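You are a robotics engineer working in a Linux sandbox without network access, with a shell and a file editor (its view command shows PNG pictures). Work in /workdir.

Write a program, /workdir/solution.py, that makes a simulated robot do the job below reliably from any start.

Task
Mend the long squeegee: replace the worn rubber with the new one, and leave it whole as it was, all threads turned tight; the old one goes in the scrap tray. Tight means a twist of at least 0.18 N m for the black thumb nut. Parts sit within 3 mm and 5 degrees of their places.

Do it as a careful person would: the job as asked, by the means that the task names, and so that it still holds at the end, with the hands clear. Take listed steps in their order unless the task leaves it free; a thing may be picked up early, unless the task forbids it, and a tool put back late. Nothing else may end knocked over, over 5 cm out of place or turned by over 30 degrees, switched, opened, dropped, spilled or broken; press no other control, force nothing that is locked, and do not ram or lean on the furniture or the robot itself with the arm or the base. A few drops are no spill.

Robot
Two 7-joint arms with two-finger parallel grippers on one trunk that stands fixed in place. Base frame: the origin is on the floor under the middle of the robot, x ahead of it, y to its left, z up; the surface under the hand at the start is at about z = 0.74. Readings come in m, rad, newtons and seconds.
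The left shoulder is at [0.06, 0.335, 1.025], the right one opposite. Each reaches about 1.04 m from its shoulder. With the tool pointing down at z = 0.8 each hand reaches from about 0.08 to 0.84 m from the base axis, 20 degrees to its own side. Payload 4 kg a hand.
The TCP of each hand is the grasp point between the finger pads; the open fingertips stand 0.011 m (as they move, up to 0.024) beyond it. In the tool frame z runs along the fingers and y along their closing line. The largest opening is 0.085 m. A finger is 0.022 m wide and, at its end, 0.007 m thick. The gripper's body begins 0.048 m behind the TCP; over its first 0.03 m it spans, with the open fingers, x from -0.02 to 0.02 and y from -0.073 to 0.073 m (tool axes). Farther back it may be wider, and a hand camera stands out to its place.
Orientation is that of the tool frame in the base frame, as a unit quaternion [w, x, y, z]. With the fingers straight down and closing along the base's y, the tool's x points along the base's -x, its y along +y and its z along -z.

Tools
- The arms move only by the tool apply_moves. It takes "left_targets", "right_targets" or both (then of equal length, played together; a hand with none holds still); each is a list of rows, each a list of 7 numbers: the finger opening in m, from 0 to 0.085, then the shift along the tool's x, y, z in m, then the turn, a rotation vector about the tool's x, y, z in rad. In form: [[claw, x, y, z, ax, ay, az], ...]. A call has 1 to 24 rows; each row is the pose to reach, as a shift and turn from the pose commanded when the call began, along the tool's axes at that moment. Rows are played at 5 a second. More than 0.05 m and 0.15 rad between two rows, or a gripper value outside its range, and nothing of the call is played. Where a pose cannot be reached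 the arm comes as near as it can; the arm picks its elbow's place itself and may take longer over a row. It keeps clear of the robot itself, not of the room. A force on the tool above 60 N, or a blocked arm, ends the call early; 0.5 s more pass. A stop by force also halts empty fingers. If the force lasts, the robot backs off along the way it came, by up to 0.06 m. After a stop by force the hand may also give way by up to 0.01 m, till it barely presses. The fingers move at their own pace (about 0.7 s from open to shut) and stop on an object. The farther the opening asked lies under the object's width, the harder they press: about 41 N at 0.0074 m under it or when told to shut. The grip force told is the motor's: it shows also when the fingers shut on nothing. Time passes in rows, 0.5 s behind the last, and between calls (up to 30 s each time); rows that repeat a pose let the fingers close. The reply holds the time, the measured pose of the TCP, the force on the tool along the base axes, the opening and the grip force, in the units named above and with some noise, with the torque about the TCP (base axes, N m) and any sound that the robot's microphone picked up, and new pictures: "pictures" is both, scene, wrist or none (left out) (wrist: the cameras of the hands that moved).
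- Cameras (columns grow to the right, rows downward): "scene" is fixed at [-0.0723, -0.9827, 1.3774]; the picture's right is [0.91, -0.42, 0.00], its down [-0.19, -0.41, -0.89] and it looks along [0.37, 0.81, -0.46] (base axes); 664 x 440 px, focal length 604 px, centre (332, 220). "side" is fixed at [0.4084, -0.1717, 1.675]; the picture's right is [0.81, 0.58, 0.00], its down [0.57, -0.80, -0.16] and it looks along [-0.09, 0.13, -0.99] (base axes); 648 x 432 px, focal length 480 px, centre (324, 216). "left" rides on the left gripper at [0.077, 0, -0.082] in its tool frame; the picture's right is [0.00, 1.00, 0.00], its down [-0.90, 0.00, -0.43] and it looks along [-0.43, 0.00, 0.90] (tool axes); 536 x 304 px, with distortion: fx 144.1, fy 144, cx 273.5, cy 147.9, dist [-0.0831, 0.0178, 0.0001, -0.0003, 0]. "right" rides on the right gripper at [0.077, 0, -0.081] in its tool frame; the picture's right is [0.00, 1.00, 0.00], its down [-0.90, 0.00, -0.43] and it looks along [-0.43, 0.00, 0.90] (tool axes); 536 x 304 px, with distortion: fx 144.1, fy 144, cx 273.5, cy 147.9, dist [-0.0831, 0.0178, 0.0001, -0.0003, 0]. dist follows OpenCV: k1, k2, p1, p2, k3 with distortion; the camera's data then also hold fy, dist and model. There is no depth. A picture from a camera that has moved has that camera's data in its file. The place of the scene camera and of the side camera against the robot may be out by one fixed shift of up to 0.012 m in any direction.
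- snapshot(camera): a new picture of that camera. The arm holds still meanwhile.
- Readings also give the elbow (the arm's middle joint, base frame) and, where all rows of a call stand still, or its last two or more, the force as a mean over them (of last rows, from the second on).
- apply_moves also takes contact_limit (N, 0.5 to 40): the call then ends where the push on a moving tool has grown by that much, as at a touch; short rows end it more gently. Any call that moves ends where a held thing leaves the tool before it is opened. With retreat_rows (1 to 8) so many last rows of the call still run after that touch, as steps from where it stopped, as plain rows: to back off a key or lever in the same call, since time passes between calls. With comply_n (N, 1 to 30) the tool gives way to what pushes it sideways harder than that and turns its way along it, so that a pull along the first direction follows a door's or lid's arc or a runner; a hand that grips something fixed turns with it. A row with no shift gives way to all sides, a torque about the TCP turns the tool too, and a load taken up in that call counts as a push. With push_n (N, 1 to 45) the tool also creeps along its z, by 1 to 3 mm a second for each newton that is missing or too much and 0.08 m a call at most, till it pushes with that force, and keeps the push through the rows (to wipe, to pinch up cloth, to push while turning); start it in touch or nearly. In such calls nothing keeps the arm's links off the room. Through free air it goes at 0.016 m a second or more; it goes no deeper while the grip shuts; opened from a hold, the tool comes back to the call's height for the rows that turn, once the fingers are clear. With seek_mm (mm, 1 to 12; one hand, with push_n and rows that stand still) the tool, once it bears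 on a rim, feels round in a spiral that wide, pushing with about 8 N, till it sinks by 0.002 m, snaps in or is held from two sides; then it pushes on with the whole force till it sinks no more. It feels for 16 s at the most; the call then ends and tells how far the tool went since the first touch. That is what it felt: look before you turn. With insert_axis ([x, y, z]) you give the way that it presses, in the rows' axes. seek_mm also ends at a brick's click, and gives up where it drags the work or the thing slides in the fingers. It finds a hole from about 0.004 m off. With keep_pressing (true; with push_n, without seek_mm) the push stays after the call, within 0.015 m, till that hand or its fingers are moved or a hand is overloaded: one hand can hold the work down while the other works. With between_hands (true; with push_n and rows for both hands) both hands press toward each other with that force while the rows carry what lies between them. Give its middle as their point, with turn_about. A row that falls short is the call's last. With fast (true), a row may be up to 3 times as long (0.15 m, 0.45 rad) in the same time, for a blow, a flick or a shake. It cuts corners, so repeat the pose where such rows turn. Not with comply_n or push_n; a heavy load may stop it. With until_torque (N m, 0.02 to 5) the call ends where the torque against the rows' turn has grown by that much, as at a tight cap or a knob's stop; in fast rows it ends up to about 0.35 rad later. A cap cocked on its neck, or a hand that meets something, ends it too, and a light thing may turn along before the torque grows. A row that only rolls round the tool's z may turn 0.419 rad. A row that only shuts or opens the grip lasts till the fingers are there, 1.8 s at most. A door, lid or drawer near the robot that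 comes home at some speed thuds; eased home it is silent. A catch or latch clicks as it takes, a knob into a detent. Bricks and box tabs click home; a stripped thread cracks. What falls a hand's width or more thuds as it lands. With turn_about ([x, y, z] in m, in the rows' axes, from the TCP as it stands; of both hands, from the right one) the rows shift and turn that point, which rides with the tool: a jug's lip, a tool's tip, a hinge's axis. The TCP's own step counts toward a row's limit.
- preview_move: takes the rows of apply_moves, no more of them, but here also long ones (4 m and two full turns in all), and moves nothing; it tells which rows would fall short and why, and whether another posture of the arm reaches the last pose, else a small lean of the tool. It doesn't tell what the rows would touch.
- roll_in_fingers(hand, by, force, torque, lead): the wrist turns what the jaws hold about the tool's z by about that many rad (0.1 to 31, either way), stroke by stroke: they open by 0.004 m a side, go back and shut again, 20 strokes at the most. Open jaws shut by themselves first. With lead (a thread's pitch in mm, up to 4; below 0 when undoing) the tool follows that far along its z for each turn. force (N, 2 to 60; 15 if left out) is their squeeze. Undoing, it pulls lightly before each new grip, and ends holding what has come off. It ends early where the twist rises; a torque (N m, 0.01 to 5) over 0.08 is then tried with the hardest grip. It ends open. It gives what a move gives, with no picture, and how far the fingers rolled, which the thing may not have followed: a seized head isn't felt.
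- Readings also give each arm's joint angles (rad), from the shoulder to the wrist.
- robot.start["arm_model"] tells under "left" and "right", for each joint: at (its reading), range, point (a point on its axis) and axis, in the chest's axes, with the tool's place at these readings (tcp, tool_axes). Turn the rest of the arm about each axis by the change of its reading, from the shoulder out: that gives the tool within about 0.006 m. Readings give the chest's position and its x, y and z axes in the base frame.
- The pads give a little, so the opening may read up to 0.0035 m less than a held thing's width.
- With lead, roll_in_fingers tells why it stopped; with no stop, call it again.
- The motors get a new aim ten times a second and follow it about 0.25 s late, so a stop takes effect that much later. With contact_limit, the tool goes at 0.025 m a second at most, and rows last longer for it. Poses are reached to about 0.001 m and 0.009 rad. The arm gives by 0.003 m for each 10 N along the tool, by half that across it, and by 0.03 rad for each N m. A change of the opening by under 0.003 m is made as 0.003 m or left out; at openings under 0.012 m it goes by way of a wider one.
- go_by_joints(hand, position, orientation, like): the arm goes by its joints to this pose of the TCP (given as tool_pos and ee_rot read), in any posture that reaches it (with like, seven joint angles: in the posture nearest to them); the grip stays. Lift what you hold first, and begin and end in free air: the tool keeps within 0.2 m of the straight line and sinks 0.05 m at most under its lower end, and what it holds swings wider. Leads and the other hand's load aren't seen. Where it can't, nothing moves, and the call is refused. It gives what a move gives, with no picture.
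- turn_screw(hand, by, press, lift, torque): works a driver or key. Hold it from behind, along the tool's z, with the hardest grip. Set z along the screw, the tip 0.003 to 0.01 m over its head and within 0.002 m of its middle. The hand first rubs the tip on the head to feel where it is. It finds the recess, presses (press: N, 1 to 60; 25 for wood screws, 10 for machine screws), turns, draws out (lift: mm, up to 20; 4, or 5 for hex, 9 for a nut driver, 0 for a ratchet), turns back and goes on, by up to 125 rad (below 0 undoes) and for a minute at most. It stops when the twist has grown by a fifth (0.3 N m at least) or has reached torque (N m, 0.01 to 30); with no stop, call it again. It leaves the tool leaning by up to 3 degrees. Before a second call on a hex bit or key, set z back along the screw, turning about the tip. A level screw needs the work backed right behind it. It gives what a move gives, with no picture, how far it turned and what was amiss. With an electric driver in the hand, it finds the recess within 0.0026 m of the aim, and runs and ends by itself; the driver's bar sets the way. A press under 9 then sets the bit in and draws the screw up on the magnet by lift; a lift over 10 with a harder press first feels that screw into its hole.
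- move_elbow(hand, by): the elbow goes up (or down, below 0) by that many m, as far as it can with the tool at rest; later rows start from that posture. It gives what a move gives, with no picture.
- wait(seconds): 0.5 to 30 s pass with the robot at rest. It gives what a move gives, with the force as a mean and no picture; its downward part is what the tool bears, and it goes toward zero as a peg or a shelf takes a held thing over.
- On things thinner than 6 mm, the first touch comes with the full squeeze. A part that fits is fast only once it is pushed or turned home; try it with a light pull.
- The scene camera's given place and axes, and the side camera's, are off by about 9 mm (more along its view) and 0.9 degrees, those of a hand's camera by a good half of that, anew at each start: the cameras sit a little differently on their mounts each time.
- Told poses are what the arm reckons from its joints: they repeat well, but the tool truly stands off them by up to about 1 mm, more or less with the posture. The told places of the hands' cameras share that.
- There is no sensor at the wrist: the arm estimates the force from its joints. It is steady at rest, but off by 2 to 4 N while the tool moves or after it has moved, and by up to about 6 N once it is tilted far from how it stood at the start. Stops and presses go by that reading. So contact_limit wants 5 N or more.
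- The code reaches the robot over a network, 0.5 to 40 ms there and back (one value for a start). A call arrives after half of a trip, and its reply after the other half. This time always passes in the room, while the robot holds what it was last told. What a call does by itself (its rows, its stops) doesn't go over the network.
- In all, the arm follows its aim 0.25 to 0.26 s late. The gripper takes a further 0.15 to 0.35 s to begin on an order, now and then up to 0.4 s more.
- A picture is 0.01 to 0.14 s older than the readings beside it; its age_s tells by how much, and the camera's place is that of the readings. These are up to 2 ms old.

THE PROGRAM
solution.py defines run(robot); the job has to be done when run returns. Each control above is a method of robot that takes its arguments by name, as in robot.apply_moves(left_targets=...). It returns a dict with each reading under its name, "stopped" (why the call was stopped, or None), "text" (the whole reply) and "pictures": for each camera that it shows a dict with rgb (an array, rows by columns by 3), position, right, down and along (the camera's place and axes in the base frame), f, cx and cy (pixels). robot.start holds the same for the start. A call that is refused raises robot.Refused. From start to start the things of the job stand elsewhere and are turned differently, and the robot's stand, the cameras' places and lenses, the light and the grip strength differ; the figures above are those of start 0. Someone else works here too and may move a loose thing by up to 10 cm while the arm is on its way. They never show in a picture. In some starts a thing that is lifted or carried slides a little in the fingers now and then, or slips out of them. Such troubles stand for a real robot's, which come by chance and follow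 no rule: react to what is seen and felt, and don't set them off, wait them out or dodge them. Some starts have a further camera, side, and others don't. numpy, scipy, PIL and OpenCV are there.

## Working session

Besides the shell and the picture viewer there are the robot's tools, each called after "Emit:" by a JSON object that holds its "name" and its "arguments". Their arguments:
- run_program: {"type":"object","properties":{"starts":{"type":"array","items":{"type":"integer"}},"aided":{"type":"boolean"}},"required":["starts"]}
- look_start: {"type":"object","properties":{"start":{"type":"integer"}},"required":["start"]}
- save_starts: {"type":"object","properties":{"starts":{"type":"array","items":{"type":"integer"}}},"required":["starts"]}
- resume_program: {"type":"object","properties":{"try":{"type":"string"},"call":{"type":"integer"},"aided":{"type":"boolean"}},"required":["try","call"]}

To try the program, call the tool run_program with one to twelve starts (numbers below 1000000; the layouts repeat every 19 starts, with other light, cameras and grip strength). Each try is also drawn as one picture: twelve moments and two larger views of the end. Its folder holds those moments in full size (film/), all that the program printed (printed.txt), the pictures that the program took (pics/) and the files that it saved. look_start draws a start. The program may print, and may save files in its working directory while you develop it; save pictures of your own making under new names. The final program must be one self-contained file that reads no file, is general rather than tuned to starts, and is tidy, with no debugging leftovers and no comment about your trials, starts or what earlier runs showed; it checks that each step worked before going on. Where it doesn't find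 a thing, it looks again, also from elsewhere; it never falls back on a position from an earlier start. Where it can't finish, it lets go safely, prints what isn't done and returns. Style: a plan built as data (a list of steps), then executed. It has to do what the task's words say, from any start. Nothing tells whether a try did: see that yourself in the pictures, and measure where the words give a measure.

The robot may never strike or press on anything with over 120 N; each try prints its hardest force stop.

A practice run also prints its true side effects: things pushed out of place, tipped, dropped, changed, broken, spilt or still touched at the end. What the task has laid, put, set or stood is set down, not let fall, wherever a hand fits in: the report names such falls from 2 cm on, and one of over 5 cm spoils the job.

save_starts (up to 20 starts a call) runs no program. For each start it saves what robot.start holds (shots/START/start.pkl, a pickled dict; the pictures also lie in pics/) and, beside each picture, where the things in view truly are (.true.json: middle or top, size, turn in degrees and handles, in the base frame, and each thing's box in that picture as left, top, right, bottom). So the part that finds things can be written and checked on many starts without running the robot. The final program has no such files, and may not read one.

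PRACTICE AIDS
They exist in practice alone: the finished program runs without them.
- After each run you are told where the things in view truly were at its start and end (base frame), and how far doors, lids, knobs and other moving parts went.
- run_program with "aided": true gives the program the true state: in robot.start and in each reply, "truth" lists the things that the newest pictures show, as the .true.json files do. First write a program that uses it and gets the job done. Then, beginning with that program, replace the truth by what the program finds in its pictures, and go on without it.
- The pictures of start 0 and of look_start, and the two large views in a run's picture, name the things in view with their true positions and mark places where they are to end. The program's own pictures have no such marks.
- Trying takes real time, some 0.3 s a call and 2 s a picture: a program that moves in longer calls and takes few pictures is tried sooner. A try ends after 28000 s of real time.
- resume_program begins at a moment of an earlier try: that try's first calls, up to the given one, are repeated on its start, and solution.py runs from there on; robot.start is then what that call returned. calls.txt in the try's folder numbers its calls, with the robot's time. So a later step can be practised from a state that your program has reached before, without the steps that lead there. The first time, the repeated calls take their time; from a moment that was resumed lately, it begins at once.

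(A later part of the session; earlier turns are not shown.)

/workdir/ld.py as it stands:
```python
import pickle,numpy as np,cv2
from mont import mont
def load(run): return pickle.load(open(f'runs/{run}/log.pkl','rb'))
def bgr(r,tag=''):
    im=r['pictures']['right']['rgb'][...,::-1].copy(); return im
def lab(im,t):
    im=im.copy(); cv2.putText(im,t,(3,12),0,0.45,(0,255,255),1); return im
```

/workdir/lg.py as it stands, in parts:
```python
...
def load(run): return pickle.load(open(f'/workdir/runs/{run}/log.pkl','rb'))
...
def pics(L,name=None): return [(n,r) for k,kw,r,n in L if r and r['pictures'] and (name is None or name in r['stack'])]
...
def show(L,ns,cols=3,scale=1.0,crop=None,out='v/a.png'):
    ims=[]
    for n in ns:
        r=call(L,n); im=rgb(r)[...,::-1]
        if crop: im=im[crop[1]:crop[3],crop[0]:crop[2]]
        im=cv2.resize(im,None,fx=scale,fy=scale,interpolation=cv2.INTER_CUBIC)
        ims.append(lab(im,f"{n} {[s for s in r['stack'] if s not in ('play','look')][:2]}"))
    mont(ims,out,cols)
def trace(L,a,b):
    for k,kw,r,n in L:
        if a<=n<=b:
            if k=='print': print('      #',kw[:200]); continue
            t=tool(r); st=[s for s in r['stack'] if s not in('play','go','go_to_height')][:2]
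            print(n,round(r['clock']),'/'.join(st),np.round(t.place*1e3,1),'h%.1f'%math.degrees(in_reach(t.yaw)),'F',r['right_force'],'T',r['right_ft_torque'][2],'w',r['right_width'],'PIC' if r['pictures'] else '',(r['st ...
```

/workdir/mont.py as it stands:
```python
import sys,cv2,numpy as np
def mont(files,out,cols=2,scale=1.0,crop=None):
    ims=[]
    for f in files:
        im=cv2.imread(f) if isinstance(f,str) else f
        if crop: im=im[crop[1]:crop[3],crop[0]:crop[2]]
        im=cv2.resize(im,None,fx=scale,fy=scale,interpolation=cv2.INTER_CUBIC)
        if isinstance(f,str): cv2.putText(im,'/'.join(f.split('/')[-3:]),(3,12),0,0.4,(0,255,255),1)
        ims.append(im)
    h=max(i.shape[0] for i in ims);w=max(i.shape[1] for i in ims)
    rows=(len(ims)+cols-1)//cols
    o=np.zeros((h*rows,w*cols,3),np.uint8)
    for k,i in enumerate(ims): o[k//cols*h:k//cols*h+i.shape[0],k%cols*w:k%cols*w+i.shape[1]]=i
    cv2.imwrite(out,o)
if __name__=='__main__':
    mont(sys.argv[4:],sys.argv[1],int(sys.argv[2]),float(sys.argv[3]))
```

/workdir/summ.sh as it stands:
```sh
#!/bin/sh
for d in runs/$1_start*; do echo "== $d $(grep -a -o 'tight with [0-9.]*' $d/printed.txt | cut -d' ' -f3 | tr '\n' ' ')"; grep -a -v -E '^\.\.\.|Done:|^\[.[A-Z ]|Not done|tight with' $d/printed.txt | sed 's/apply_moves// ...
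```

Emit:
{"name": "run_program", "arguments": {"starts": [44,45,46,47,48,49,50,51,52,53,54,55]}}

```text
start 44: the program ran to its end; ended at 1030 s after 580 calls; force stops 0; side effects: none; picture: runs/027_start44/film.png
truly, at the start (base frame, m): new rubber middle [0.367, 0.177, 0.744], turned 80.0 degrees; clamp bar middle [0.48, -0.06, 0.775], turned -90.0 degrees; black thumb nut middle [0.48, 0.01, 0.786], turned -90.0 degrees; black thumb nut middle [0.48, -0.06, 0.786], turned -90.0 degrees; black thumb nut middle [0.48, -0.13, 0.786], turned -90.0 degrees; worn rubber middle [0.469, -0.06, 0.766], turned -90.0 degrees; scrap top [0.346, -0.17, 0.744], turned -74.0 degrees; long squeegee middle [0.513, -0.06, 0.768], turned -90.0 degrees; scrap tray middle [0.346, -0.17, 0.752], turned -74.0 degrees; green bundle middle [0.465, -0.4, 0.748], turned 0.0 degrees; red frame clip middle [0.374, 0.315, 0.748], turned -90.0 degrees; yellow mesh panel middle [0.515, 0.313, 0.75], turned 0.0 degrees; squeegee leaflet middle [0.737, -0.073, 0.873], turned -108.0 degrees; red frame clip middle [0.306, 0.315, 0.748], turned -90.0 degrees; orange bundle middle [0.465, -0.475, 0.748], turned 0.0 degrees; red frame clip middle [0.374, 0.375, 0.748], turned -90.0 degrees
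truly, at the end (base frame, m): new rubber middle [0.469, -0.06, 0.766], turned -90.0 degrees; clamp bar middle [0.48, -0.06, 0.775], turned -91.0 degrees; black thumb nut middle [0.481, 0.011, 0.786], turned 39.0 degrees; black thumb nut middle [0.48, -0.059, 0.786], turned 34.0 degrees; black thumb nut middle [0.48, -0.129, 0.786], turned 29.0 degrees; worn rubber middle [0.346, -0.17, 0.748], turned -74.0 degrees; scrap top [0.346, -0.17, 0.744], turned -74.0 degrees; corner pin middle [0.335, 0.513, 0.76], turned -90.0 degrees; corner pin middle [0.335, 0.469, 0.76], turned -90.0 degrees; red frame clip middle [0.374, 0.375, 0.748], turned -90.0 degrees; red frame clip middle [0.306, 0.375, 0.748], turned -90.0 degrees; red frame clip middle [0.374, 0.315, 0.748], turned -90.0 degrees; red frame clip middle [0.306, 0.315, 0.748], turned -90.0 degrees; long frame bar middle [0.507, 0.69, 0.75], turned 0.0 degrees; short frame bar middle [0.357, 0.75, 0.75], turned -90.0 degrees; short frame bar middle [0.305, 0.75, 0.75], turned -90.0 degrees
.......................................................................................................................................................................................................................................................................................................................................................................................................................................................................................................................................................................................................................................................................................................................................................................................................................................................................................................................................................................................................................................................................................................................................................................................................................................................................................................................................................................................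..............................................................................................................................................................................................................................................................................................................................................................................................................................................................................................................................................................................................................................................................................................................................................................................................................................................................................................................................................................................................................................................................................................................................................................................
['Done: take the hand clear']

start 45: the program ran to its end; ended at 972 s after 527 calls; force stops 0; side effects: none; picture: runs/027_start45/film.png
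truly, at the start (base frame, m): new rubber middle [0.307, 0.178, 0.744], turned -86.0 degrees; clamp bar middle [0.43, -0.01, 0.775], turned -90.0 degrees; black thumb nut middle [0.43, 0.06, 0.786], turned -90.0 degrees; black thumb nut middle [0.43, -0.01, 0.786], turned -90.0 degrees; black thumb nut middle [0.43, -0.08, 0.786], turned -90.0 degrees; worn rubber middle [0.419, -0.01, 0.766], turned -90.0 degrees; scrap top [0.307, -0.148, 0.744], turned -90.0 degrees; squeegee leaflet middle [0.677, 0.008, 0.873], turned -96.0 degrees; long squeegee middle [0.463, -0.01, 0.768], turned -90.0 degrees; yellow mesh panel middle [0.465, 0.363, 0.75], turned 0.0 degrees; scrap tray middle [0.307, -0.148, 0.752], turned -90.0 degrees; red frame clip middle [0.324, 0.365, 0.748], turned -90.0 degrees; green bundle middle [0.415, -0.35, 0.748], turned 0.0 degrees; red frame clip middle [0.324, 0.425, 0.748], turned -90.0 degrees; red frame clip middle [0.256, 0.365, 0.748], turned -90.0 degrees; orange bundle middle [0.415, -0.425, 0.748], turned 0.0 degrees
truly, at the end (base frame, m): new rubber middle [0.419, -0.01, 0.766], turned -90.0 degrees; clamp bar middle [0.431, -0.01, 0.775], turned -90.0 degrees; black thumb nut middle [0.431, 0.06, 0.786], turned 42.0 degrees; black thumb nut middle [0.43, -0.01, 0.786], turned 29.0 degrees; black thumb nut middle [0.43, -0.08, 0.786], turned 20.0 degrees; worn rubber middle [0.309, -0.148, 0.748], turned -89.0 degrees; scrap top [0.308, -0.148, 0.744], turned -90.0 degrees; corner pin middle [0.285, 0.519, 0.76], turned -90.0 degrees; corner pin middle [0.285, 0.563, 0.76], turned -90.0 degrees; red frame clip middle [0.324, 0.425, 0.748], turned -90.0 degrees; red frame clip middle [0.256, 0.425, 0.748], turned -90.0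 degrees; red frame clip middle [0.324, 0.365, 0.748], turned -90.0 degrees; red frame clip middle [0.256, 0.365, 0.748], turned -90.0 degrees; yellow mesh panel middle [0.465, 0.363, 0.75], turned 0.0 degrees; long frame bar middle [0.457, 0.74, 0.75], turned 0.0 degrees; scrap tray middle [0.308, -0.148, 0.752], turned -90.0 degrees
...............................................................................................................................................................................................................................................................................................................................................................................................................................................................................................................................................................................................................................................................................................................................................................................................................................................................................................................................................................................................................................................................................................................................................................................................................................................................................................................................................................................................................................................................................................................................................................................................................................................................................................................................................................................................................................................................................................................................................................................................................................................................................................................................................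......................................................................................................................................................................................................................................................................................................................................................................................................................
['Done: take the hand clear']

start 46: the program ran to its end; ended at 1085 s after 586 calls; force stops 0; side effects: none; picture: runs/027_start46/film.png
truly, at the start (base frame, m): new rubber middle [0.417, 0.129, 0.744], turned 129.0 degrees; clamp bar middle [0.53, -0.01, 0.775], turned -90.0 degrees; black thumb nut middle [0.53, 0.06, 0.786], turned -90.0 degrees; black thumb nut middle [0.53, -0.01, 0.786], turned -90.0 degrees; black thumb nut middle [0.53, -0.08, 0.786], turned -90.0 degrees; worn rubber middle [0.519, -0.01, 0.766], turned -90.0 degrees; scrap top [0.387, -0.132, 0.744], turned -98.0 degrees; scrap tray middle [0.387, -0.132, 0.752], turned -98.0 degrees; red frame clip middle [0.424, 0.365, 0.748], turned -90.0 degrees; red frame clip middle [0.356, 0.365, 0.748], turned -90.0 degrees; long squeegee middle [0.563, -0.01, 0.768], turned -90.0 degrees; yellow mesh panel middle [0.565, 0.363, 0.75], turned 0.0 degrees; red frame clip middle [0.424, 0.425, 0.748], turned -90.0 degrees; red frame clip middle [0.356, 0.425, 0.748], turned -90.0 degrees; green bundle middle [0.515, -0.35, 0.748], turned 0.0 degrees; squeegee leaflet middle [0.768, -0.007, 0.873], turned -82.0 degrees
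truly, at the end (base frame, m): new rubber middle [0.519, -0.01, 0.766], turned -90.0 degrees; clamp bar middle [0.53, -0.01, 0.775], turned -90.0 degrees; black thumb nut middle [0.531, 0.06, 0.786], turned 30.0 degrees; black thumb nut middle [0.53, -0.01, 0.786], turned 35.0 degrees; black thumb nut middle [0.53, -0.08, 0.786], turned 21.0 degrees; worn rubber middle [0.387, -0.131, 0.748], turned -98.0 degrees; scrap top [0.387, -0.132, 0.744], turned -98.0 degrees; corner pin middle [0.385, 0.519, 0.76], turned -90.0 degrees; corner pin middle [0.385, 0.563, 0.76], turned -90.0 degrees; red frame clip middle [0.356, 0.425, 0.748], turned -90.0 degrees; red frame clip middle [0.424, 0.425, 0.748], turned -90.0 degrees; red frame clip middle [0.356, 0.365, 0.748], turned -90.0 degrees; red frame clip middle [0.424, 0.365, 0.748], turned -90.0 degrees; scrap tray middle [0.387, -0.132, 0.752], turned -98.0 degrees; yellow mesh panel middle [0.565, 0.363, 0.75], turned 0.0 degrees; short frame bar middle [0.355, 0.8, 0.75], turned -90.0 degrees
.......................................................................................................................................................................................................................................................................................................................................................................................................................................................................................................................................................................................................................................................................................................................................................................................................................................................................................................................................................................................................................................................................................................................................................................................................................................................................................................................................................................................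..............................................................................................................................................................................................................................................................................................................................................................................................................................................................................................................................................................................................................................................................................................................................................................................................................................................................................................................................................................................................................................................................................................................................................................................
['Done: take the hand clear']

start 47: the program ran to its end; ended at 1044 s after 561 calls; force stops 0; side effects: none; picture: runs/027_start47/film.png
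truly, at the start (base frame, m): new rubber middle [0.37, 0.104, 0.744], turned 97.0 degrees; clamp bar middle [0.53, -0.01, 0.775], turned -90.0 degrees; black thumb nut middle [0.53, 0.06, 0.786], turned -90.0 degrees; black thumb nut middle [0.53, -0.01, 0.786], turned -90.0 degrees; black thumb nut middle [0.53, -0.08, 0.786], turned -90.0 degrees; worn rubber middle [0.519, -0.01, 0.766], turned -90.0 degrees; scrap top [0.396, -0.14, 0.744], turned -90.0 degrees; green bundle middle [0.515, -0.35, 0.748], turned 0.0 degrees; yellow mesh panel middle [0.565, 0.363, 0.75], turned 0.0 degrees; scrap tray middle [0.396, -0.14, 0.752], turned -90.0 degrees; red frame clip middle [0.424, 0.365, 0.748], turned -90.0 degrees; red frame clip middle [0.356, 0.365, 0.748], turned -90.0 degrees; long squeegee middle [0.563, -0.01, 0.768], turned -90.0 degrees; orange bundle middle [0.515, -0.425, 0.748], turned 0.0 degrees; red frame clip middle [0.424, 0.425, 0.748], turned -90.0 degrees; squeegee leaflet middle [0.748, 0.02, 0.873], turned -84.0 degrees
truly, at the end (base frame, m): new rubber middle [0.519, -0.009, 0.766], turned -90.0 degrees; clamp bar middle [0.53, -0.009, 0.775], turned -90.0 degrees; black thumb nut middle [0.531, 0.06, 0.786], turned 29.0 degrees; black thumb nut middle [0.53, -0.01, 0.786], turned 31.0 degrees; black thumb nut middle [0.53, -0.08, 0.786], turned 11.0 degrees; worn rubber middle [0.396, -0.14, 0.748], turned -91.0 degrees; scrap top [0.396, -0.14, 0.744], turned -90.0 degrees; corner pin middle [0.385, 0.519, 0.76], turned -90.0 degrees; corner pin middle [0.385, 0.563, 0.76], turned -90.0 degrees; red frame clip middle [0.356, 0.425, 0.748], turned -90.0 degrees; red frame clip middle [0.424, 0.425, 0.748], turned -90.0 degrees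; red frame clip middle [0.356, 0.365, 0.748], turned -90.0 degrees; red frame clip middle [0.424, 0.365, 0.748], turned -90.0 degrees; scrap tray middle [0.396, -0.14, 0.752], turned -90.0 degrees; yellow mesh panel middle [0.565, 0.363, 0.75], turned 0.0 degrees; short frame bar middle [0.355, 0.8, 0.75], turned -90.0 degrees
truly, parts that move: white sample box left side turns from 90 (shut) to 0 (open) degrees: 0 at the start, 0 to 0 on the way, 0 at the end
.........................................................................................................................................................................................................................................................................................................................................................................................................................................................................................................................................................................................................................................................................................................................................................................................................................................................................................................................................................................................................................................................................................................................................................................................................................................................................................................................................................................................................................................................................................................................................................................................................................................................................................................................................................................................................................................................................................................................................................................................................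............................................................................................................................................................................................................................................................................................................................................................................................................................................................................................................................................................
['Done: take the hand clear']

start 48: the program ran to its end; ended at 1073 s after 614 calls; force stops 0; side effects: none; picture: runs/027_start48/film.png
truly, at the start (base frame, m): new rubber middle [0.32, 0.147, 0.744], turned 79.0 degrees; clamp bar middle [0.43, -0.01, 0.775], turned -90.0 degrees; black thumb nut middle [0.43, 0.06, 0.786], turned -90.0 degrees; black thumb nut middle [0.43, -0.01, 0.786], turned -90.0 degrees; black thumb nut middle [0.43, -0.08, 0.786], turned -90.0 degrees; worn rubber middle [0.419, -0.01, 0.766], turned -90.0 degrees; scrap top [0.299, -0.106, 0.744], turned -101.0 degrees; squeegee leaflet middle [0.717, 0.043, 0.873], turned -100.0 degrees; long squeegee middle [0.463, -0.01, 0.768], turned -90.0 degrees; yellow mesh panel middle [0.465, 0.363, 0.75], turned 0.0 degrees; green bundle middle [0.415, -0.35, 0.748], turned 0.0 degrees; scrap tray middle [0.299, -0.106, 0.752], turned -101.0 degrees; orange bundle middle [0.415, -0.425, 0.748], turned 0.0 degrees; red frame clip middle [0.324, 0.365, 0.748], turned -90.0 degrees; red frame clip middle [0.324, 0.425, 0.748], turned -90.0 degrees; red frame clip middle [0.256, 0.365, 0.748], turned -90.0 degrees
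truly, at the end (base frame, m): new rubber middle [0.419, -0.01, 0.766], turned -90.0 degrees; clamp bar middle [0.43, -0.011, 0.775], turned -91.0 degrees; black thumb nut middle [0.431, 0.06, 0.786], turned 55.0 degrees; black thumb nut middle [0.43, -0.01, 0.786], turned -11.0 degrees; black thumb nut middle [0.43, -0.08, 0.786], turned 26.0 degrees; worn rubber middle [0.298, -0.107, 0.748], turned -101.0 degrees; scrap top [0.299, -0.106, 0.744], turned -101.0 degrees; corner pin middle [0.285, 0.519, 0.76], turned -90.0 degrees; corner pin middle [0.285, 0.563, 0.76], turned -90.0 degrees; red frame clip middle [0.324, 0.425, 0.748], turned -90.0 degrees; red frame clip middle [0.256, 0.425, 0.748], turned -90.0 degrees; red frame clip middle [0.324, 0.365, 0.748], turned -90.0 degrees; red frame clip middle [0.256, 0.365, 0.748], turned -90.0 degrees; yellow mesh panel middle [0.465, 0.363, 0.75], turned 0.0 degrees; long frame bar middle [0.457, 0.74, 0.75], turned 0.0 degrees; silkscreen leaflet middle [0.694, 0.575, 0.873], turned -90.0 degrees
truly, parts that move: white sample box left back ear turns from 90 (shut) to 0 (open) degrees: 0 at the start, 0 to 0 on the way, 0 at the end
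................................................................................................................................................................................................................................................................................................................................................................................................................................................................................................................................................................................................................................................................................................................................................................................................................................................................................................................................................................................................................................................................................................................................................................................................................................................................................................................................................................................................................................................................................................................................................................................................................................................................................................................................................................................................................................................................................................................................................................................................................................................................................................................................................................................................................................................................................................................................................................................................................................................................................................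.....................................................................
['Done: take the hand clear']

start 49: the program ran to its end; ended at 612 s after 340 calls; force stops 0; side effects: none; picture: runs/027_start49/film.png
truly, at the start (base frame, m): new rubber middle [0.399, 0.131, 0.744], turned -129.0 degrees; clamp bar middle [0.53, -0.06, 0.775], turned -90.0 degrees; black thumb nut middle [0.53, 0.01, 0.786], turned -90.0 degrees; black thumb nut middle [0.53, -0.06, 0.786], turned -90.0 degrees; black thumb nut middle [0.53, -0.13, 0.786], turned -90.0 degrees; worn rubber middle [0.519, -0.06, 0.766], turned -90.0 degrees; scrap top [0.385, -0.151, 0.744], turned -81.0 degrees; green bundle middle [0.515, -0.4, 0.748], turned 0.0 degrees; scrap tray middle [0.385, -0.151, 0.752], turned -81.0 degrees; orange bundle middle [0.515, -0.475, 0.748], turned 0.0 degrees; red frame clip middle [0.424, 0.315, 0.748], turned -90.0 degrees; long squeegee middle [0.563, -0.06, 0.768], turned -90.0 degrees; red frame clip middle [0.356, 0.315, 0.748], turned -90.0 degrees; squeegee leaflet middle [0.747, 0.016, 0.873], turned -95.0 degrees; yellow mesh panel middle [0.565, 0.313, 0.75], turned 0.0 degrees; white sample box left front ear middle [0.428, -0.557, 0.741], turned to -0.0 degrees (shut 90.0, open 0.0)
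truly, at the end (base frame, m): new rubber middle [0.519, -0.059, 0.766], turned -90.0 degrees; clamp bar middle [0.547, -0.06, 0.772], turned -90.0 degrees; black thumb nut middle [0.451, 0.031, 0.747], turned 54.0 degrees; black thumb nut middle [0.452, -0.018, 0.747], turned 57.0 degrees; black thumb nut middle [0.514, -0.225, 0.747], turned 53.0 degrees; worn rubber middle [0.385, -0.151, 0.748], turned -82.0 degrees; scrap top [0.385, -0.151, 0.744], turned -81.0 degrees; long squeegee middle [0.562, -0.059, 0.768], turned -90.0 degrees; squeegee leaflet middle [0.747, 0.016, 0.873], turned -95.0 degrees; corner pin middle [0.385, 0.513, 0.76], turned -90.0 degrees; corner pin middle [0.385, 0.469, 0.76], turned -90.0 degrees; red frame clip middle [0.356, 0.375, 0.748], turned -90.0 degrees; red frame clip middle [0.424, 0.375, 0.748], turned -90.0 degrees; scrap tray middle [0.385, -0.151, 0.752], turned -81.0 degrees; red frame clip middle [0.356, 0.315, 0.748], turned -90.0 degrees; red frame clip middle [0.424, 0.315, 0.748], turned -90.0 degrees
truly, parts that move: white sample box left front ear turns from 90 (shut) to 0 (open) degrees: -0 at the start, -0 to -0 on the way, -0 at the end; white sample box left side turns from 90 (shut) to 0 (open) degrees: 0 at the start, 0 to 0 on the way, 0 at the end
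................................................................................................................................................................................................................................................................................................................................................................................................................................................................................................................................................................................................................................................................................................................................................................................................................................................................................................................................................................................................................................................................................................................................................................................................................................................................................................................................................................................................................................................................................................................................................................................................................................................................................................................................................................................................................................................................................................................................................................................................................................................................................................................................................................................................................................................................................................................................................................................................................................................................................................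..................................................................................
['Done: let go']

start 50: the program ran to its end; ended at 1097 s after 614 calls; force stops 0; side effects: none; picture: runs/027_start50/film.png
truly, at the start (base frame, m): new rubber middle [0.418, 0.194, 0.744], turned 47.0 degrees; clamp bar middle [0.48, -0.01, 0.775], turned -90.0 degrees; black thumb nut middle [0.48, 0.06, 0.786], turned -90.0 degrees; black thumb nut middle [0.48, -0.01, 0.786], turned -90.0 degrees; black thumb nut middle [0.48, -0.08, 0.786], turned -90.0 degrees; worn rubber middle [0.469, -0.01, 0.766], turned -90.0 degrees; scrap top [0.338, -0.131, 0.744], turned -76.0 degrees; green bundle middle [0.465, -0.35, 0.748], turned 0.0 degrees; yellow mesh panel middle [0.515, 0.363, 0.75], turned 0.0 degrees; red frame clip middle [0.374, 0.365, 0.748], turned -90.0 degrees; orange bundle middle [0.465, -0.425, 0.748], turned 0.0 degrees; scrap tray middle [0.338, -0.131, 0.752], turned -76.0 degrees; red frame clip middle [0.374, 0.425, 0.748], turned -90.0 degrees; red frame clip middle [0.306, 0.365, 0.748], turned -90.0 degrees; long squeegee middle [0.513, -0.01, 0.768], turned -90.0 degrees; red frame clip middle [0.306, 0.425, 0.748], turned -90.0 degrees
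truly, at the end (base frame, m): new rubber middle [0.469, -0.01, 0.766], turned -90.0 degrees; clamp bar middle [0.48, -0.01, 0.775], turned -90.0 degrees; black thumb nut middle [0.481, 0.061, 0.786], turned 34.0 degrees; black thumb nut middle [0.48, -0.009, 0.786], turned 28.0 degrees; black thumb nut middle [0.48, -0.079, 0.786], turned -32.0 degrees; worn rubber middle [0.339, -0.131, 0.748], turned -77.0 degrees; scrap top [0.338, -0.131, 0.744], turned -76.0 degrees; corner pin middle [0.335, 0.519, 0.76], turned -90.0 degrees; corner pin middle [0.335, 0.563, 0.76], turned -90.0 degrees; red frame clip middle [0.374, 0.425, 0.748], turned -90.0 degrees; red frame clip middle [0.306, 0.425, 0.748], turned -90.0 degrees; red frame clip middle [0.374, 0.365, 0.748], turned -90.0 degrees; red frame clip middle [0.306, 0.365, 0.748], turned -90.0 degrees; yellow mesh panel middle [0.515, 0.363, 0.75], turned 0.0 degrees; scrap tray middle [0.338, -0.131, 0.752], turned -76.0 degrees; long frame bar middle [0.507, 0.74, 0.75], turned 0.0 degrees
.....................................................................................................................................................................................................................................................................................................................................................................................................................................................................................................................................................................................................................................................................................................................................................................................................................................................................................................................................................................................................................................................................................................................................................................................................................................................................................................................................................................................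................................................................................................................................................................................................................................................................................................................................................................................................................................................................................................................................................................................................................................................................................................................................................................................................................................................................................................................................................................................................................................................................................................................................................................................
['Done: take the hand clear']

start 51: the program ran to its end; ended at 1030 s after 557 calls; force stops 0; side effects: none; picture: runs/027_start51/film.png
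truly, at the start (base frame, m): new rubber middle [0.383, 0.059, 0.744], turned -90.0 degrees; clamp bar middle [0.48, -0.11, 0.775], turned -90.0 degrees; black thumb nut middle [0.48, -0.04, 0.786], turned -90.0 degrees; black thumb nut middle [0.48, -0.11, 0.786], turned -90.0 degrees; black thumb nut middle [0.48, -0.18, 0.786], turned -90.0 degrees; worn rubber middle [0.469, -0.11, 0.766], turned -90.0 degrees; scrap top [0.364, -0.228, 0.744], turned -89.0 degrees; scrap tray middle [0.364, -0.228, 0.752], turned -89.0 degrees; green bundle middle [0.465, -0.45, 0.748], turned 0.0 degrees; long squeegee middle [0.513, -0.11, 0.768], turned -90.0 degrees; yellow mesh panel middle [0.515, 0.263, 0.75], turned 0.0 degrees; red frame clip middle [0.374, 0.265, 0.748], turned -90.0 degrees; orange bundle middle [0.465, -0.525, 0.748], turned 0.0 degrees; red frame clip middle [0.306, 0.265, 0.748], turned -90.0 degrees; red frame clip middle [0.374, 0.325, 0.748], turned -90.0 degrees; squeegee leaflet middle [0.758, -0.085, 0.873], turned -94.0 degrees
truly, at the end (base frame, m): new rubber middle [0.469, -0.108, 0.766], turned -90.0 degrees; clamp bar middle [0.48, -0.108, 0.775], turned -90.0 degrees; black thumb nut middle [0.481, -0.039, 0.786], turned 39.0 degrees; black thumb nut middle [0.48, -0.109, 0.786], turned 33.0 degrees; black thumb nut middle [0.48, -0.179, 0.786], turned 35.0 degrees; worn rubber middle [0.361, -0.226, 0.748], turned -88.0 degrees; scrap top [0.363, -0.228, 0.744], turned -89.0 degrees; corner pin middle [0.335, 0.463, 0.76], turned -90.0 degrees; corner pin middle [0.335, 0.419, 0.76], turned -90.0 degrees; short frame bar middle [0.357, 0.7, 0.75], turned -90.0 degrees; short frame bar middle [0.305, 0.7, 0.75], turned -90.0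 degrees; long frame bar middle [0.507, 0.64, 0.75], turned 0.0 degrees; red frame clip middle [0.374, 0.325, 0.748], turned -90.0 degrees; red frame clip middle [0.306, 0.325, 0.748], turned -90.0 degrees; long frame bar middle [0.507, 0.692, 0.75], turned 0.0 degrees; scrap tray middle [0.363, -0.228, 0.752], turned -89.0 degrees
truly, parts that move: white sample box left side turns from 90 (shut) to 0 (open) degrees: 0 at the start, 0 to 0 on the way, 0 at the end; white sample box left front ear turns from 90 (shut) to 0 (open) degrees: -0 at the start, -0 to -0 on the way, -0 at the end
......................................................................................................................................................................................................................................................................................................................................................................................................................................................................................................................................................................................................................................................................................................................................................................................................................................................................................................................................................................................................................................................................................................................................................................................................................................................................................................................................................................................................................................................................................................................................................................................................................................................................................................................................................................................................................................................................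...............................................................................................................................................................................................................................................................................................................................................................................................................................................................................................................................................................................................................................................................................................
['Done: take the hand clear']

start 52: the program ran to its end; ended at 1007 s after 552 calls; force stops 0; side effects: none; picture: runs/027_start52/film.png
truly, at the start (base frame, m): new rubber middle [0.327, 0.255, 0.744], turned -97.0 degrees; clamp bar middle [0.43, 0.09, 0.775], turned -90.0 degrees; black thumb nut middle [0.43, 0.16, 0.786], turned -90.0 degrees; black thumb nut middle [0.43, 0.09, 0.786], turned -90.0 degrees; black thumb nut middle [0.43, 0.02, 0.786], turned -90.0 degrees; worn rubber middle [0.419, 0.09, 0.766], turned -90.0 degrees; scrap top [0.289, -0.034, 0.744], turned -102.0 degrees; yellow mesh panel middle [0.465, 0.463, 0.75], turned 0.0 degrees; long squeegee middle [0.463, 0.09, 0.768], turned -90.0 degrees; squeegee leaflet middle [0.713, 0.13, 0.873], turned -103.0 degrees; green bundle middle [0.415, -0.25, 0.748], turned 0.0 degrees; red frame clip middle [0.324, 0.465, 0.748], turned -90.0 degrees; scrap tray middle [0.289, -0.034, 0.752], turned -102.0 degrees; red frame clip middle [0.324, 0.525, 0.748], turned -90.0 degrees; orange bundle middle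 [0.415, -0.325, 0.748], turned 0.0 degrees; red frame clip middle [0.256, 0.465, 0.748], turned -90.0 degrees
truly, at the end (base frame, m): new rubber middle [0.419, 0.09, 0.766], turned -90.0 degrees; clamp bar middle [0.43, 0.09, 0.775], turned -90.0 degrees; black thumb nut middle [0.431, 0.16, 0.786], turned 28.0 degrees; black thumb nut middle [0.43, 0.09, 0.786], turned 20.0 degrees; black thumb nut middle [0.43, 0.02, 0.786], turned 13.0 degrees; worn rubber middle [0.29, -0.032, 0.748], turned -102.0 degrees; scrap top [0.289, -0.034, 0.744], turned -102.0 degrees; red frame clip middle [0.324, 0.525, 0.748], turned -90.0 degrees; red frame clip middle [0.324, 0.465, 0.748], turned -90.0 degrees; corner pin middle [0.285, 0.619, 0.76], turned -90.0 degrees; red frame clip middle [0.256, 0.525, 0.748], turned -90.0 degrees; red frame clip middle [0.256, 0.465, 0.748], turned -90.0 degrees; yellow mesh panel middle [0.465, 0.463, 0.75], turned 0.0 degrees; corner pin middle [0.285, 0.663, 0.76], turned -90.0 degrees; green bundle middle [0.415, -0.25, 0.748], turned 0.0 degrees; orange bundle middle [0.415, -0.325, 0.748], turned 0.0 degrees
............................................................................................................................................................................................................................................................................................................................................................................................................................................................................................................................................................................................................................................................................................................................................................................................................................................................................................................................................................................................................................................................................................................................................................................................................................................................................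.........................................................................................................................................................................................................................................................................................................................................................................................................................................................................................................................................................................................................................................................................................................................................................................................................................................................................................................................................................................................................................................................................................................................................................................................................................................................................................
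['Done: take the hand clear']

start 53: the program ran to its end; ended at 1007 s after 559 calls; force stops 0; side effects: none; picture: runs/027_start53/film.png
truly, at the start (base frame, m): new rubber middle [0.351, 0.151, 0.744], turned -70.0 degrees; clamp bar middle [0.48, -0.06, 0.775], turned -90.0 degrees; black thumb nut middle [0.48, 0.01, 0.786], turned -90.0 degrees; black thumb nut middle [0.48, -0.06, 0.786], turned -90.0 degrees; black thumb nut middle [0.48, -0.13, 0.786], turned -90.0 degrees; worn rubber middle [0.469, -0.06, 0.766], turned -90.0 degrees; scrap top [0.364, -0.194, 0.744], turned -85.0 degrees; scrap tray middle [0.364, -0.194, 0.752], turned -85.0 degrees; green bundle middle [0.465, -0.4, 0.748], turned 0.0 degrees; long squeegee middle [0.513, -0.06, 0.768], turned -90.0 degrees; orange bundle middle [0.465, -0.475, 0.748], turned 0.0 degrees; red frame clip middle [0.374, 0.315, 0.748], turned -90.0 degrees; yellow mesh panel middle [0.515, 0.313, 0.75], turned 0.0 degrees; squeegee leaflet middle [0.726, -0.027, 0.873], turned -81.0 degrees; red frame clip middle [0.306, 0.315, 0.748], turned -90.0 degrees; red frame clip middle [0.374, 0.375, 0.748], turned -90.0 degrees
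truly, at the end (base frame, m): new rubber middle [0.469, -0.058, 0.766], turned -91.0 degrees; clamp bar middle [0.481, -0.058, 0.775], turned -91.0 degrees; black thumb nut middle [0.481, 0.011, 0.786], turned 41.0 degrees; black thumb nut middle [0.48, -0.059, 0.786], turned 33.0 degrees; black thumb nut middle [0.48, -0.129, 0.786], turned 18.0 degrees; worn rubber middle [0.362, -0.194, 0.748], turned -85.0 degrees; scrap top [0.364, -0.194, 0.744], turned -85.0 degrees; corner pin middle [0.335, 0.513, 0.76], turned -90.0 degrees; corner pin middle [0.335, 0.469, 0.76], turned -90.0 degrees; red frame clip middle [0.374, 0.375, 0.748], turned -90.0 degrees; red frame clip middle [0.306, 0.375, 0.748], turned -90.0 degrees; red frame clip middle [0.374, 0.315, 0.748], turned -90.0 degrees; red frame clip middle [0.306, 0.315, 0.748], turned -90.0 degrees; long frame bar middle [0.507, 0.69, 0.75], turned 0.0 degrees; short frame bar middle [0.357, 0.75, 0.75], turned -90.0 degrees; short frame bar middle [0.305, 0.75, 0.75], turned -90.0 degrees
truly, parts that move: white sample box left side turns from 90 (shut) to 0 (open) degrees: 0 at the start, 0 to 0 on the way, 0 at the end; white sample box left back ear turns from 90 (shut) to 0 (open) degrees: 0 at the start, 0 to 0 on the way, 0 at the end
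................................................................................................................................................................................................................................................................................................................................................................................................................................................................................................................................................................................................................................................................................................................................................................................................................................................................................................................................................................................................................................................................................................................................................................................................................................................................................................................................................................................................................................................................................................................................................................................................................................................................................................................................................................................................................................................................................................................................................................................................................................................................................................................................................................................................................................................................................................................................................................................................................................................................................................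.....................................................................
['Done: take the hand clear']

start 54: the program ran to its end; ended at 1003 s after 557 calls; force stops 0; side effects: none; picture: runs/027_start54/film.png
truly, at the start (base frame, m): new rubber middle [0.453, 0.161, 0.744], turned 166.0 degrees; clamp bar middle [0.48, -0.06, 0.775], turned -90.0 degrees; black thumb nut middle [0.48, 0.01, 0.786], turned -90.0 degrees; black thumb nut middle [0.48, -0.06, 0.786], turned -90.0 degrees; black thumb nut middle [0.48, -0.13, 0.786], turned -90.0 degrees; worn rubber middle [0.469, -0.06, 0.766], turned -90.0 degrees; scrap top [0.336, -0.141, 0.744], turned -102.0 degrees; squeegee leaflet middle [0.733, -0.027, 0.873], turned -97.0 degrees; long squeegee middle [0.513, -0.06, 0.768], turned -90.0 degrees; yellow mesh panel middle [0.515, 0.313, 0.75], turned 0.0 degrees; green bundle middle [0.465, -0.4, 0.748], turned 0.0 degrees; red frame clip middle [0.374, 0.315, 0.748], turned -90.0 degrees; scrap tray middle [0.336, -0.141, 0.752], turned -102.0 degrees; orange bundle middle [0.465, -0.475, 0.748], turned 0.0 degrees; red frame clip middle [0.306, 0.315, 0.748], turned -90.0 degrees; red frame clip middle [0.374, 0.375, 0.748], turned -90.0 degrees
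truly, at the end (base frame, m): new rubber middle [0.47, -0.061, 0.766], turned -90.0 degrees; clamp bar middle [0.481, -0.061, 0.775], turned -90.0 degrees; black thumb nut middle [0.481, 0.01, 0.786], turned 23.0 degrees; black thumb nut middle [0.48, -0.06, 0.786], turned 17.0 degrees; black thumb nut middle [0.48, -0.13, 0.786], turned 23.0 degrees; worn rubber middle [0.337, -0.141, 0.748], turned -101.0 degrees; scrap top [0.337, -0.142, 0.744], turned -102.0 degrees; corner pin middle [0.335, 0.513, 0.76], turned -90.0 degrees; corner pin middle [0.335, 0.469, 0.76], turned -90.0 degrees; red frame clip middle [0.374, 0.375, 0.748], turned -90.0 degrees; red frame clip middle [0.306, 0.375, 0.748], turned -90.0 degrees; red frame clip middle [0.374, 0.315, 0.748], turned -90.0 degrees; red frame clip middle [0.306, 0.315, 0.748], turned -90.0 degrees; long frame bar middle [0.507, 0.69, 0.75], turned 0.0 degrees; short frame bar middle [0.357, 0.75, 0.75], turned -90.0 degrees; short frame bar middle [0.305, 0.75, 0.75], turned -90.0 degrees
....................................................................................................................................................................................................................................................................................................................................................................................................................................................................................................................................................................................................................................................................................................................................................................................................................................................................................................................................................................................................................................................................................................................................................................................................................................................................................................................................................................................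.................................................................................................................................................................................................................................................................................................................................................................................................................................................................................................................................................................................................................................................................................................................................................................................................................................................................................................................................................................................................................................................................................................................................................................................
['Done: take the hand clear']

start 55: the program ran to its end; ended at 1068 s after 605 calls; force stops 0; side effects: none; picture: runs/027_start55/film.png
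truly, at the start (base frame, m): new rubber middle [0.327, 0.125, 0.744], turned 83.0 degrees; clamp bar middle [0.43, -0.06, 0.775], turned -90.0 degrees; black thumb nut middle [0.43, 0.01, 0.786], turned -90.0 degrees; black thumb nut middle [0.43, -0.06, 0.786], turned -90.0 degrees; black thumb nut middle [0.43, -0.13, 0.786], turned -90.0 degrees; worn rubber middle [0.419, -0.06, 0.766], turned -90.0 degrees; scrap top [0.301, -0.191, 0.744], turned -97.0 degrees; squeegee leaflet middle [0.677, -0.006, 0.873], turned -86.0 degrees; green bundle middle [0.415, -0.4, 0.748], turned 0.0 degrees; long squeegee middle [0.463, -0.06, 0.768], turned -90.0 degrees; yellow mesh panel middle [0.465, 0.313, 0.75], turned 0.0 degrees; scrap tray middle [0.301, -0.191, 0.752], turned -97.0 degrees; orange bundle middle [0.415, -0.475, 0.748], turned 0.0 degrees; red frame clip middle [0.324, 0.315, 0.748], turned -90.0 degrees; red frame clip middle [0.324, 0.375, 0.748], turned -90.0 degrees; white sample box left back ear middle [0.503, -0.557, 0.741], turned to 0.0 degrees (shut 90.0, open 0.0)
truly, at the end (base frame, m): new rubber middle [0.42, -0.06, 0.766], turned -90.0 degrees; clamp bar middle [0.431, -0.06, 0.775], turned -90.0 degrees; black thumb nut middle [0.431, 0.01, 0.786], turned -7.0 degrees; black thumb nut middle [0.43, -0.06, 0.786], turned 28.0 degrees; black thumb nut middle [0.43, -0.13, 0.786], turned 8.0 degrees; worn rubber middle [0.301, -0.19, 0.748], turned -97.0 degrees; scrap top [0.301, -0.191, 0.744], turned -97.0 degrees; corner pin middle [0.285, 0.513, 0.76], turned -90.0 degrees; corner pin middle [0.285, 0.469, 0.76], turned -90.0 degrees; red frame clip middle [0.324, 0.375, 0.748], turned -90.0 degrees; red frame clip middle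 [0.256, 0.375, 0.748], turned -90.0 degrees; long frame bar middle [0.457, 0.69, 0.75], turned 0.0 degrees; red frame clip middle [0.324, 0.315, 0.748], turned -90.0 degrees; red frame clip middle [0.256, 0.315, 0.748], turned -90.0 degrees; yellow mesh panel middle [0.465, 0.313, 0.75], turned 0.0 degrees; short frame bar middle [0.307, 0.75, 0.75], turned -90.0 degrees
truly, parts that move: white sample box left back ear turns from 90 (shut) to 0 (open) degrees: 0 at the start, 0 to 0 on the way, 0 at the end
........................................................................................................................................................................................................................................................................................................................................................................................................................................................................................................................................................................................................................................................................................................................................................................................................................................................................................................................................................................................................................................................................................................................................................................................................................................................................................................................................................................................................................................................................................................................................................................................................................................................................................................................................................................................................................................................................................................................................................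.............................................................................................................................................................................................................................................................................................................................................................................................................................................................................................................................................................................................................
['Done: take the hand clear']
```

```bash
cd /workdir && ./summ.sh 027; cat > t31.py <<'E'
from lg import *
L=load('027_start49')
trace(L,300,340)
show(L,[n for n,r in pics(L)][-6:],cols=3)
E
python3 t31.py | cut -c1-170
```

```text
== runs/027_start44 0.55 0.66 0.51 
== runs/027_start45 0.33 0.48 0.44 
== runs/027_start46 0.64 0.44 0.45 
[471 878s] Trying again: the nut is not where it was laid.
[483 898s]    stray [ -78.  -192.5  754.1] 0.0055
== runs/027_start47 0.45 0.44 0.39 
[502 915s]    !  ['set_nut_on_stud', 'fasten', 'attempt'] stopped in row 2 (right hand): it sank and bears again, or is held from two sides; the commanded pose is now the
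== runs/027_start48 0.34 0.54 0.58 
[442 748s]    nut in hand [-1.1 -0.   0. ]
[442 748s] Trying again: the nut has slid in the fingers.
[482 806s]    !  ['set_nut_on_stud', 'fasten', 'attempt'] stopped in row 2 (right hand): it sank and bears again, or is held from two sides; the commanded pose is now the
== runs/027_start49 
[292 531s]    the new rubber missed the studs at 0.0257
[293 538s]    !  ['lay_on_studs', 'carry_strip', 'fit_new_rubber'] stopped in row 2 (right hand): it sank and bears again, or is held from two sides; the commanded pose i
[311 557s]    !  ['move', 'bring_over', 'lay_on_studs'] stopped in row 2 (right hand): the held thing left the tool; the commanded pose is now the measured one []
[312 558s] Trying again: the clamp bar slipped out of the fingers.
[338 609s]    !  ['move', 'travel', 'hover'] None [('right hand out of reach, approached as far as the arm can', 'row 12 (row 12: joint 6 at its end (1 is at the shoulder
[338 609s] Could not put back the clamp bar: the right hand fell short of [ 0.618 -0.049  0.836].
== runs/027_start50 0.56 0.58 0.62 
[513 902s]    nut in hand [-2.6  0.1 -0. ]
[513 902s] Trying again: the nut has slid in the fingers.
[552 968s]    !  ['set_nut_on_stud', 'fasten', 'attempt'] None [('seek', [-0.0003, 0.0019, 0.0])]
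== runs/027_start51 0.66 0.48 0.52 
[355 605s]    !  ['set_nut_on_stud', 'fasten', 'attempt'] stopped in row 2 (right hand): it sank and bears again, or is held from two sides; the commanded pose is now the
[431 767s]    !  ['set_nut_on_stud', 'fasten', 'attempt'] None [('seek', [0.0009, 0.0003, -0.0031])]
== runs/027_start52 0.49 0.50 0.64 
== runs/027_start53 0.42 0.40 0.49 
[427 739s]    !  ['set_nut_on_stud', 'fasten', 'attempt'] stopped in row 2 (right hand): it sank and bears again, or is held from two sides; the commanded pose is now the
== runs/027_start54 0.45 0.62 0.48 
== runs/027_start55 0.41 0.57 0.69 
[353 597s]    nut in hand [-1.1 -0.   0. ]
[353 597s] Trying again: the nut has slid in the fingers.
300 545 look/look [518.  -60.6 824.5] h-89.8 F [-1.0, -1.1, -0.4] T -0.05 w 0.0556 PIC 
      # Done: fit the new rubber
301 545 rise/open_up [517.8 -60.6 830.1] h-89.8 F [0.0, -0.6, -0.2] T -0.1 w 0.0556  
302 546 set_fingers/open_up [517.9 -60.6 830.1] h-90.3 F [-0.5, -0.6, 0.4] T -0.02 w 0.0367  
303 547 move/travel [588.  -59.  829.5] h-90.2 F [0.2, -0.7, 1.1] T -0.2 w 0.0367  
304 548 move/travel [588.1 -59.9 827. ] h-90.2 F [-1.0, -1.6, 2.0] T -0.09 w 0.0367  
305 549 look/look [588.2 -59.8 827.2] h-90.3 F [-1.0, -1.8, 1.9] T -0.09 w 0.0367 PIC 
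306 550 settle_at/grasp [588.1 -59.8 827.3] h-90.3 F [-1.7, -1.3, 2.0] T -0.07 w 0.0367  
307 552 feel_down/grasp [587.9 -59.9 797.4] h-90.2 F [0.2, -0.9, 0.3] T 0.04 w 0.0367  
308 553 settle_at/grasp [587.9 -60.  797.5] h-90.2 F [0.4, -1.5, 0.0] T 0.07 w 0.0367  
309 554 set_fingers/grasp [587.9 -60.  797.5] h-90.3 F [0.2, -1.5, -0.2] T 0.07 w 0.0221  
310 556 rise/pick_up [588.5 -59.9 817.3] h-90.3 F [0.5, 0.1, -0.8] T 0.03 w 0.0221  
311 557 move/bring_over [529.1 -59.1 817. ] h-90.2 F [-1.1, 0.7, 1.1] T 0.1 w 0.0  stopped in row 2 (right hand): the held thing left the tool;
      #    ! apply_moves ['move', 'bring_over', 'lay_on_studs'] stopped in row 2 (right hand): the held thing left the tool; the commanded pose is now the measured one []
312 558 set_fingers/check_stop [529.3 -59.2 816.8] h-90.3 F [-1.1, 0.6, 1.0] T 0.06 w 0.0  
      # Trying again: the clamp bar slipped out of the fingers.
313 559 set_fingers/open_up [529.3 -59.2 816.8] h-90.3 F [-1.0, 0.5, 0.8] T 0.07 w 0.0107  
314 559 rise/open_up [528.5 -58.7 829.9] h-90.2 F [-0.4, -1.2, -0.1] T -0.19 w 0.0107  
315 561 set_fingers/open_up [528.6 -58.8 830. ] h-90.2 F [-0.2, -1.1, -0.1] T -0.19 w 0.0359  
316 562 move/travel [529.9 -59.4 846.9] h-90.3 F [-0.4, -2.8, 1.5] T 0.02 w 0.0359  
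317 562 look/look [529.6 -58.9 847. ] h-90.2 F [-0.7, -2.9, 0.8] T 0.03 w 0.0359 PIC 
318 564 set_fingers/open_up [529.6 -58.9 847. ] h-90.2 F [-0.8, -2.8, 0.8] T 0.03 w 0.0853  
319 568 move/travel [469.5 -59.  969.8] h-0.2 F [0.0, -1.1, 0.5] T -0.09 w 0.0853  
320 568 look/look [469.6 -58.9 969.4] h-0.3 F [0.3, -1.2, 0.5] T -0.1 w 0.0853 PIC 
321 571 move/travel [500.3  70.3 911. ] h0.2 F [-1.7, -2.9, 1.0] T 0.08 w 0.0853  
322 572 look/look [499.5  71.6 909.5] h0.2 F [-0.9, -2.1, 1.3] T -0.09 w 0.0853 PIC 
323 575 move/travel [ 499.3 -188.3  910.3] h-0.2 F [-0.8, -1.9, 1.3] T -0.07 w 0.0853  
324 576 look/look [ 499.1 -188.2  910.1] h-0.2 F [-1.0, -1.6, 1.5] T -0.08 w 0.0853 PIC 
325 578 move/travel [569.3 -59.4 880.2] h-0.2 F [0.3, -1.4, 0.8] T 0.08 w 0.0853  
326 580 look/look [569.2 -59.5 880.2] h-0.2 F [0.3, -1.3, 0.8] T 0.09 w 0.0853 PIC 
327 583 move/travel [399.7  20.5 919.8] h-89.8 F [-0.4, -1.3, -0.1] T 0.03 w 0.0853  
328 584 look/look [399.6  20.6 919.6] h-89.8 F [-0.1, -1.0, -0.1] T 0.05 w 0.0853 PIC 
329 590 move/travel [ 399.7 -114.6  919.7] h-242.4 F [-1.0, -0.1, 0.0] T -0.04 w 0.0853  
330 591 move/travel [ 399.9 -138.4  920.2] h-269.8 F [0.4, -1.1, -1.0] T 0.07 w 0.0853  
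331 592 look/look [ 399.9 -138.5  920.1] h-269.7 F [0.2, -1.1, -0.9] T 0.07 w 0.0853 PIC 
332 595 move/travel [430.3 -59.5 919.4] h-180.0 F [0.3, -0.7, -0.3] T -0.09 w 0.0853  
333 596 look/look [429.8 -59.1 919.5] h-180.1 F [0.4, -0.1, 0.1] T -0.11 w 0.0853 PIC 
334 602 move/travel [464.  -59.2 962.3] h-27.7 F [-0.8, -2.6, -0.1] T -0.21 w 0.0853  
335 603 move/travel [470.1 -58.3 970.3] h-0.2 F [-0.2, -0.3, -1.4] T -0.13 w 0.0853  
336 604 look/look [469.7 -58.4 969.9] h-0.2 F [-0.2, -0.7, -1.5] T -0.09 w 0.0853 PIC 
337 606 set_fingers/open_up [469.7 -58.4 969.9] h-0.2 F [-0.1, -0.6, -1.7] T -0.09 w 0.0363  
338 609 move/travel [601.8 -49.7 850. ] h-78.4 F [-0.2, -1.3, 0.3] T -0.11 w 0.0363  
      #    ! apply_moves ['move', 'travel', 'hover'] None [('right hand out of reach, approached as far as the arm can', 'row 12 (row 12: joint 6 at its end (1 is at the 
      # Could not put back the clamp bar: the right hand fell short of [ 0.618 -0.049  0.836].
      # Done: lower what the hand may hold
339 610 set_fingers/let_go [601.7 -49.7 849.7] h-78.4 F [-0.4, -1.3, 0.3] T -0.14 w 0.0477  
340 612 let_go/attempt [601.6 -50.5 949.5] h-78.1 F [-0.8, 0.1, 1.1] T -0.06 w 0.0477  
      # Done: let go
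      # Not done: put back the clamp bar; screw nut 3 on tight; screw nut 2 on tight; screw nut 1 on tight; look the squeegee over; see that the worn rubber is in the scr
```

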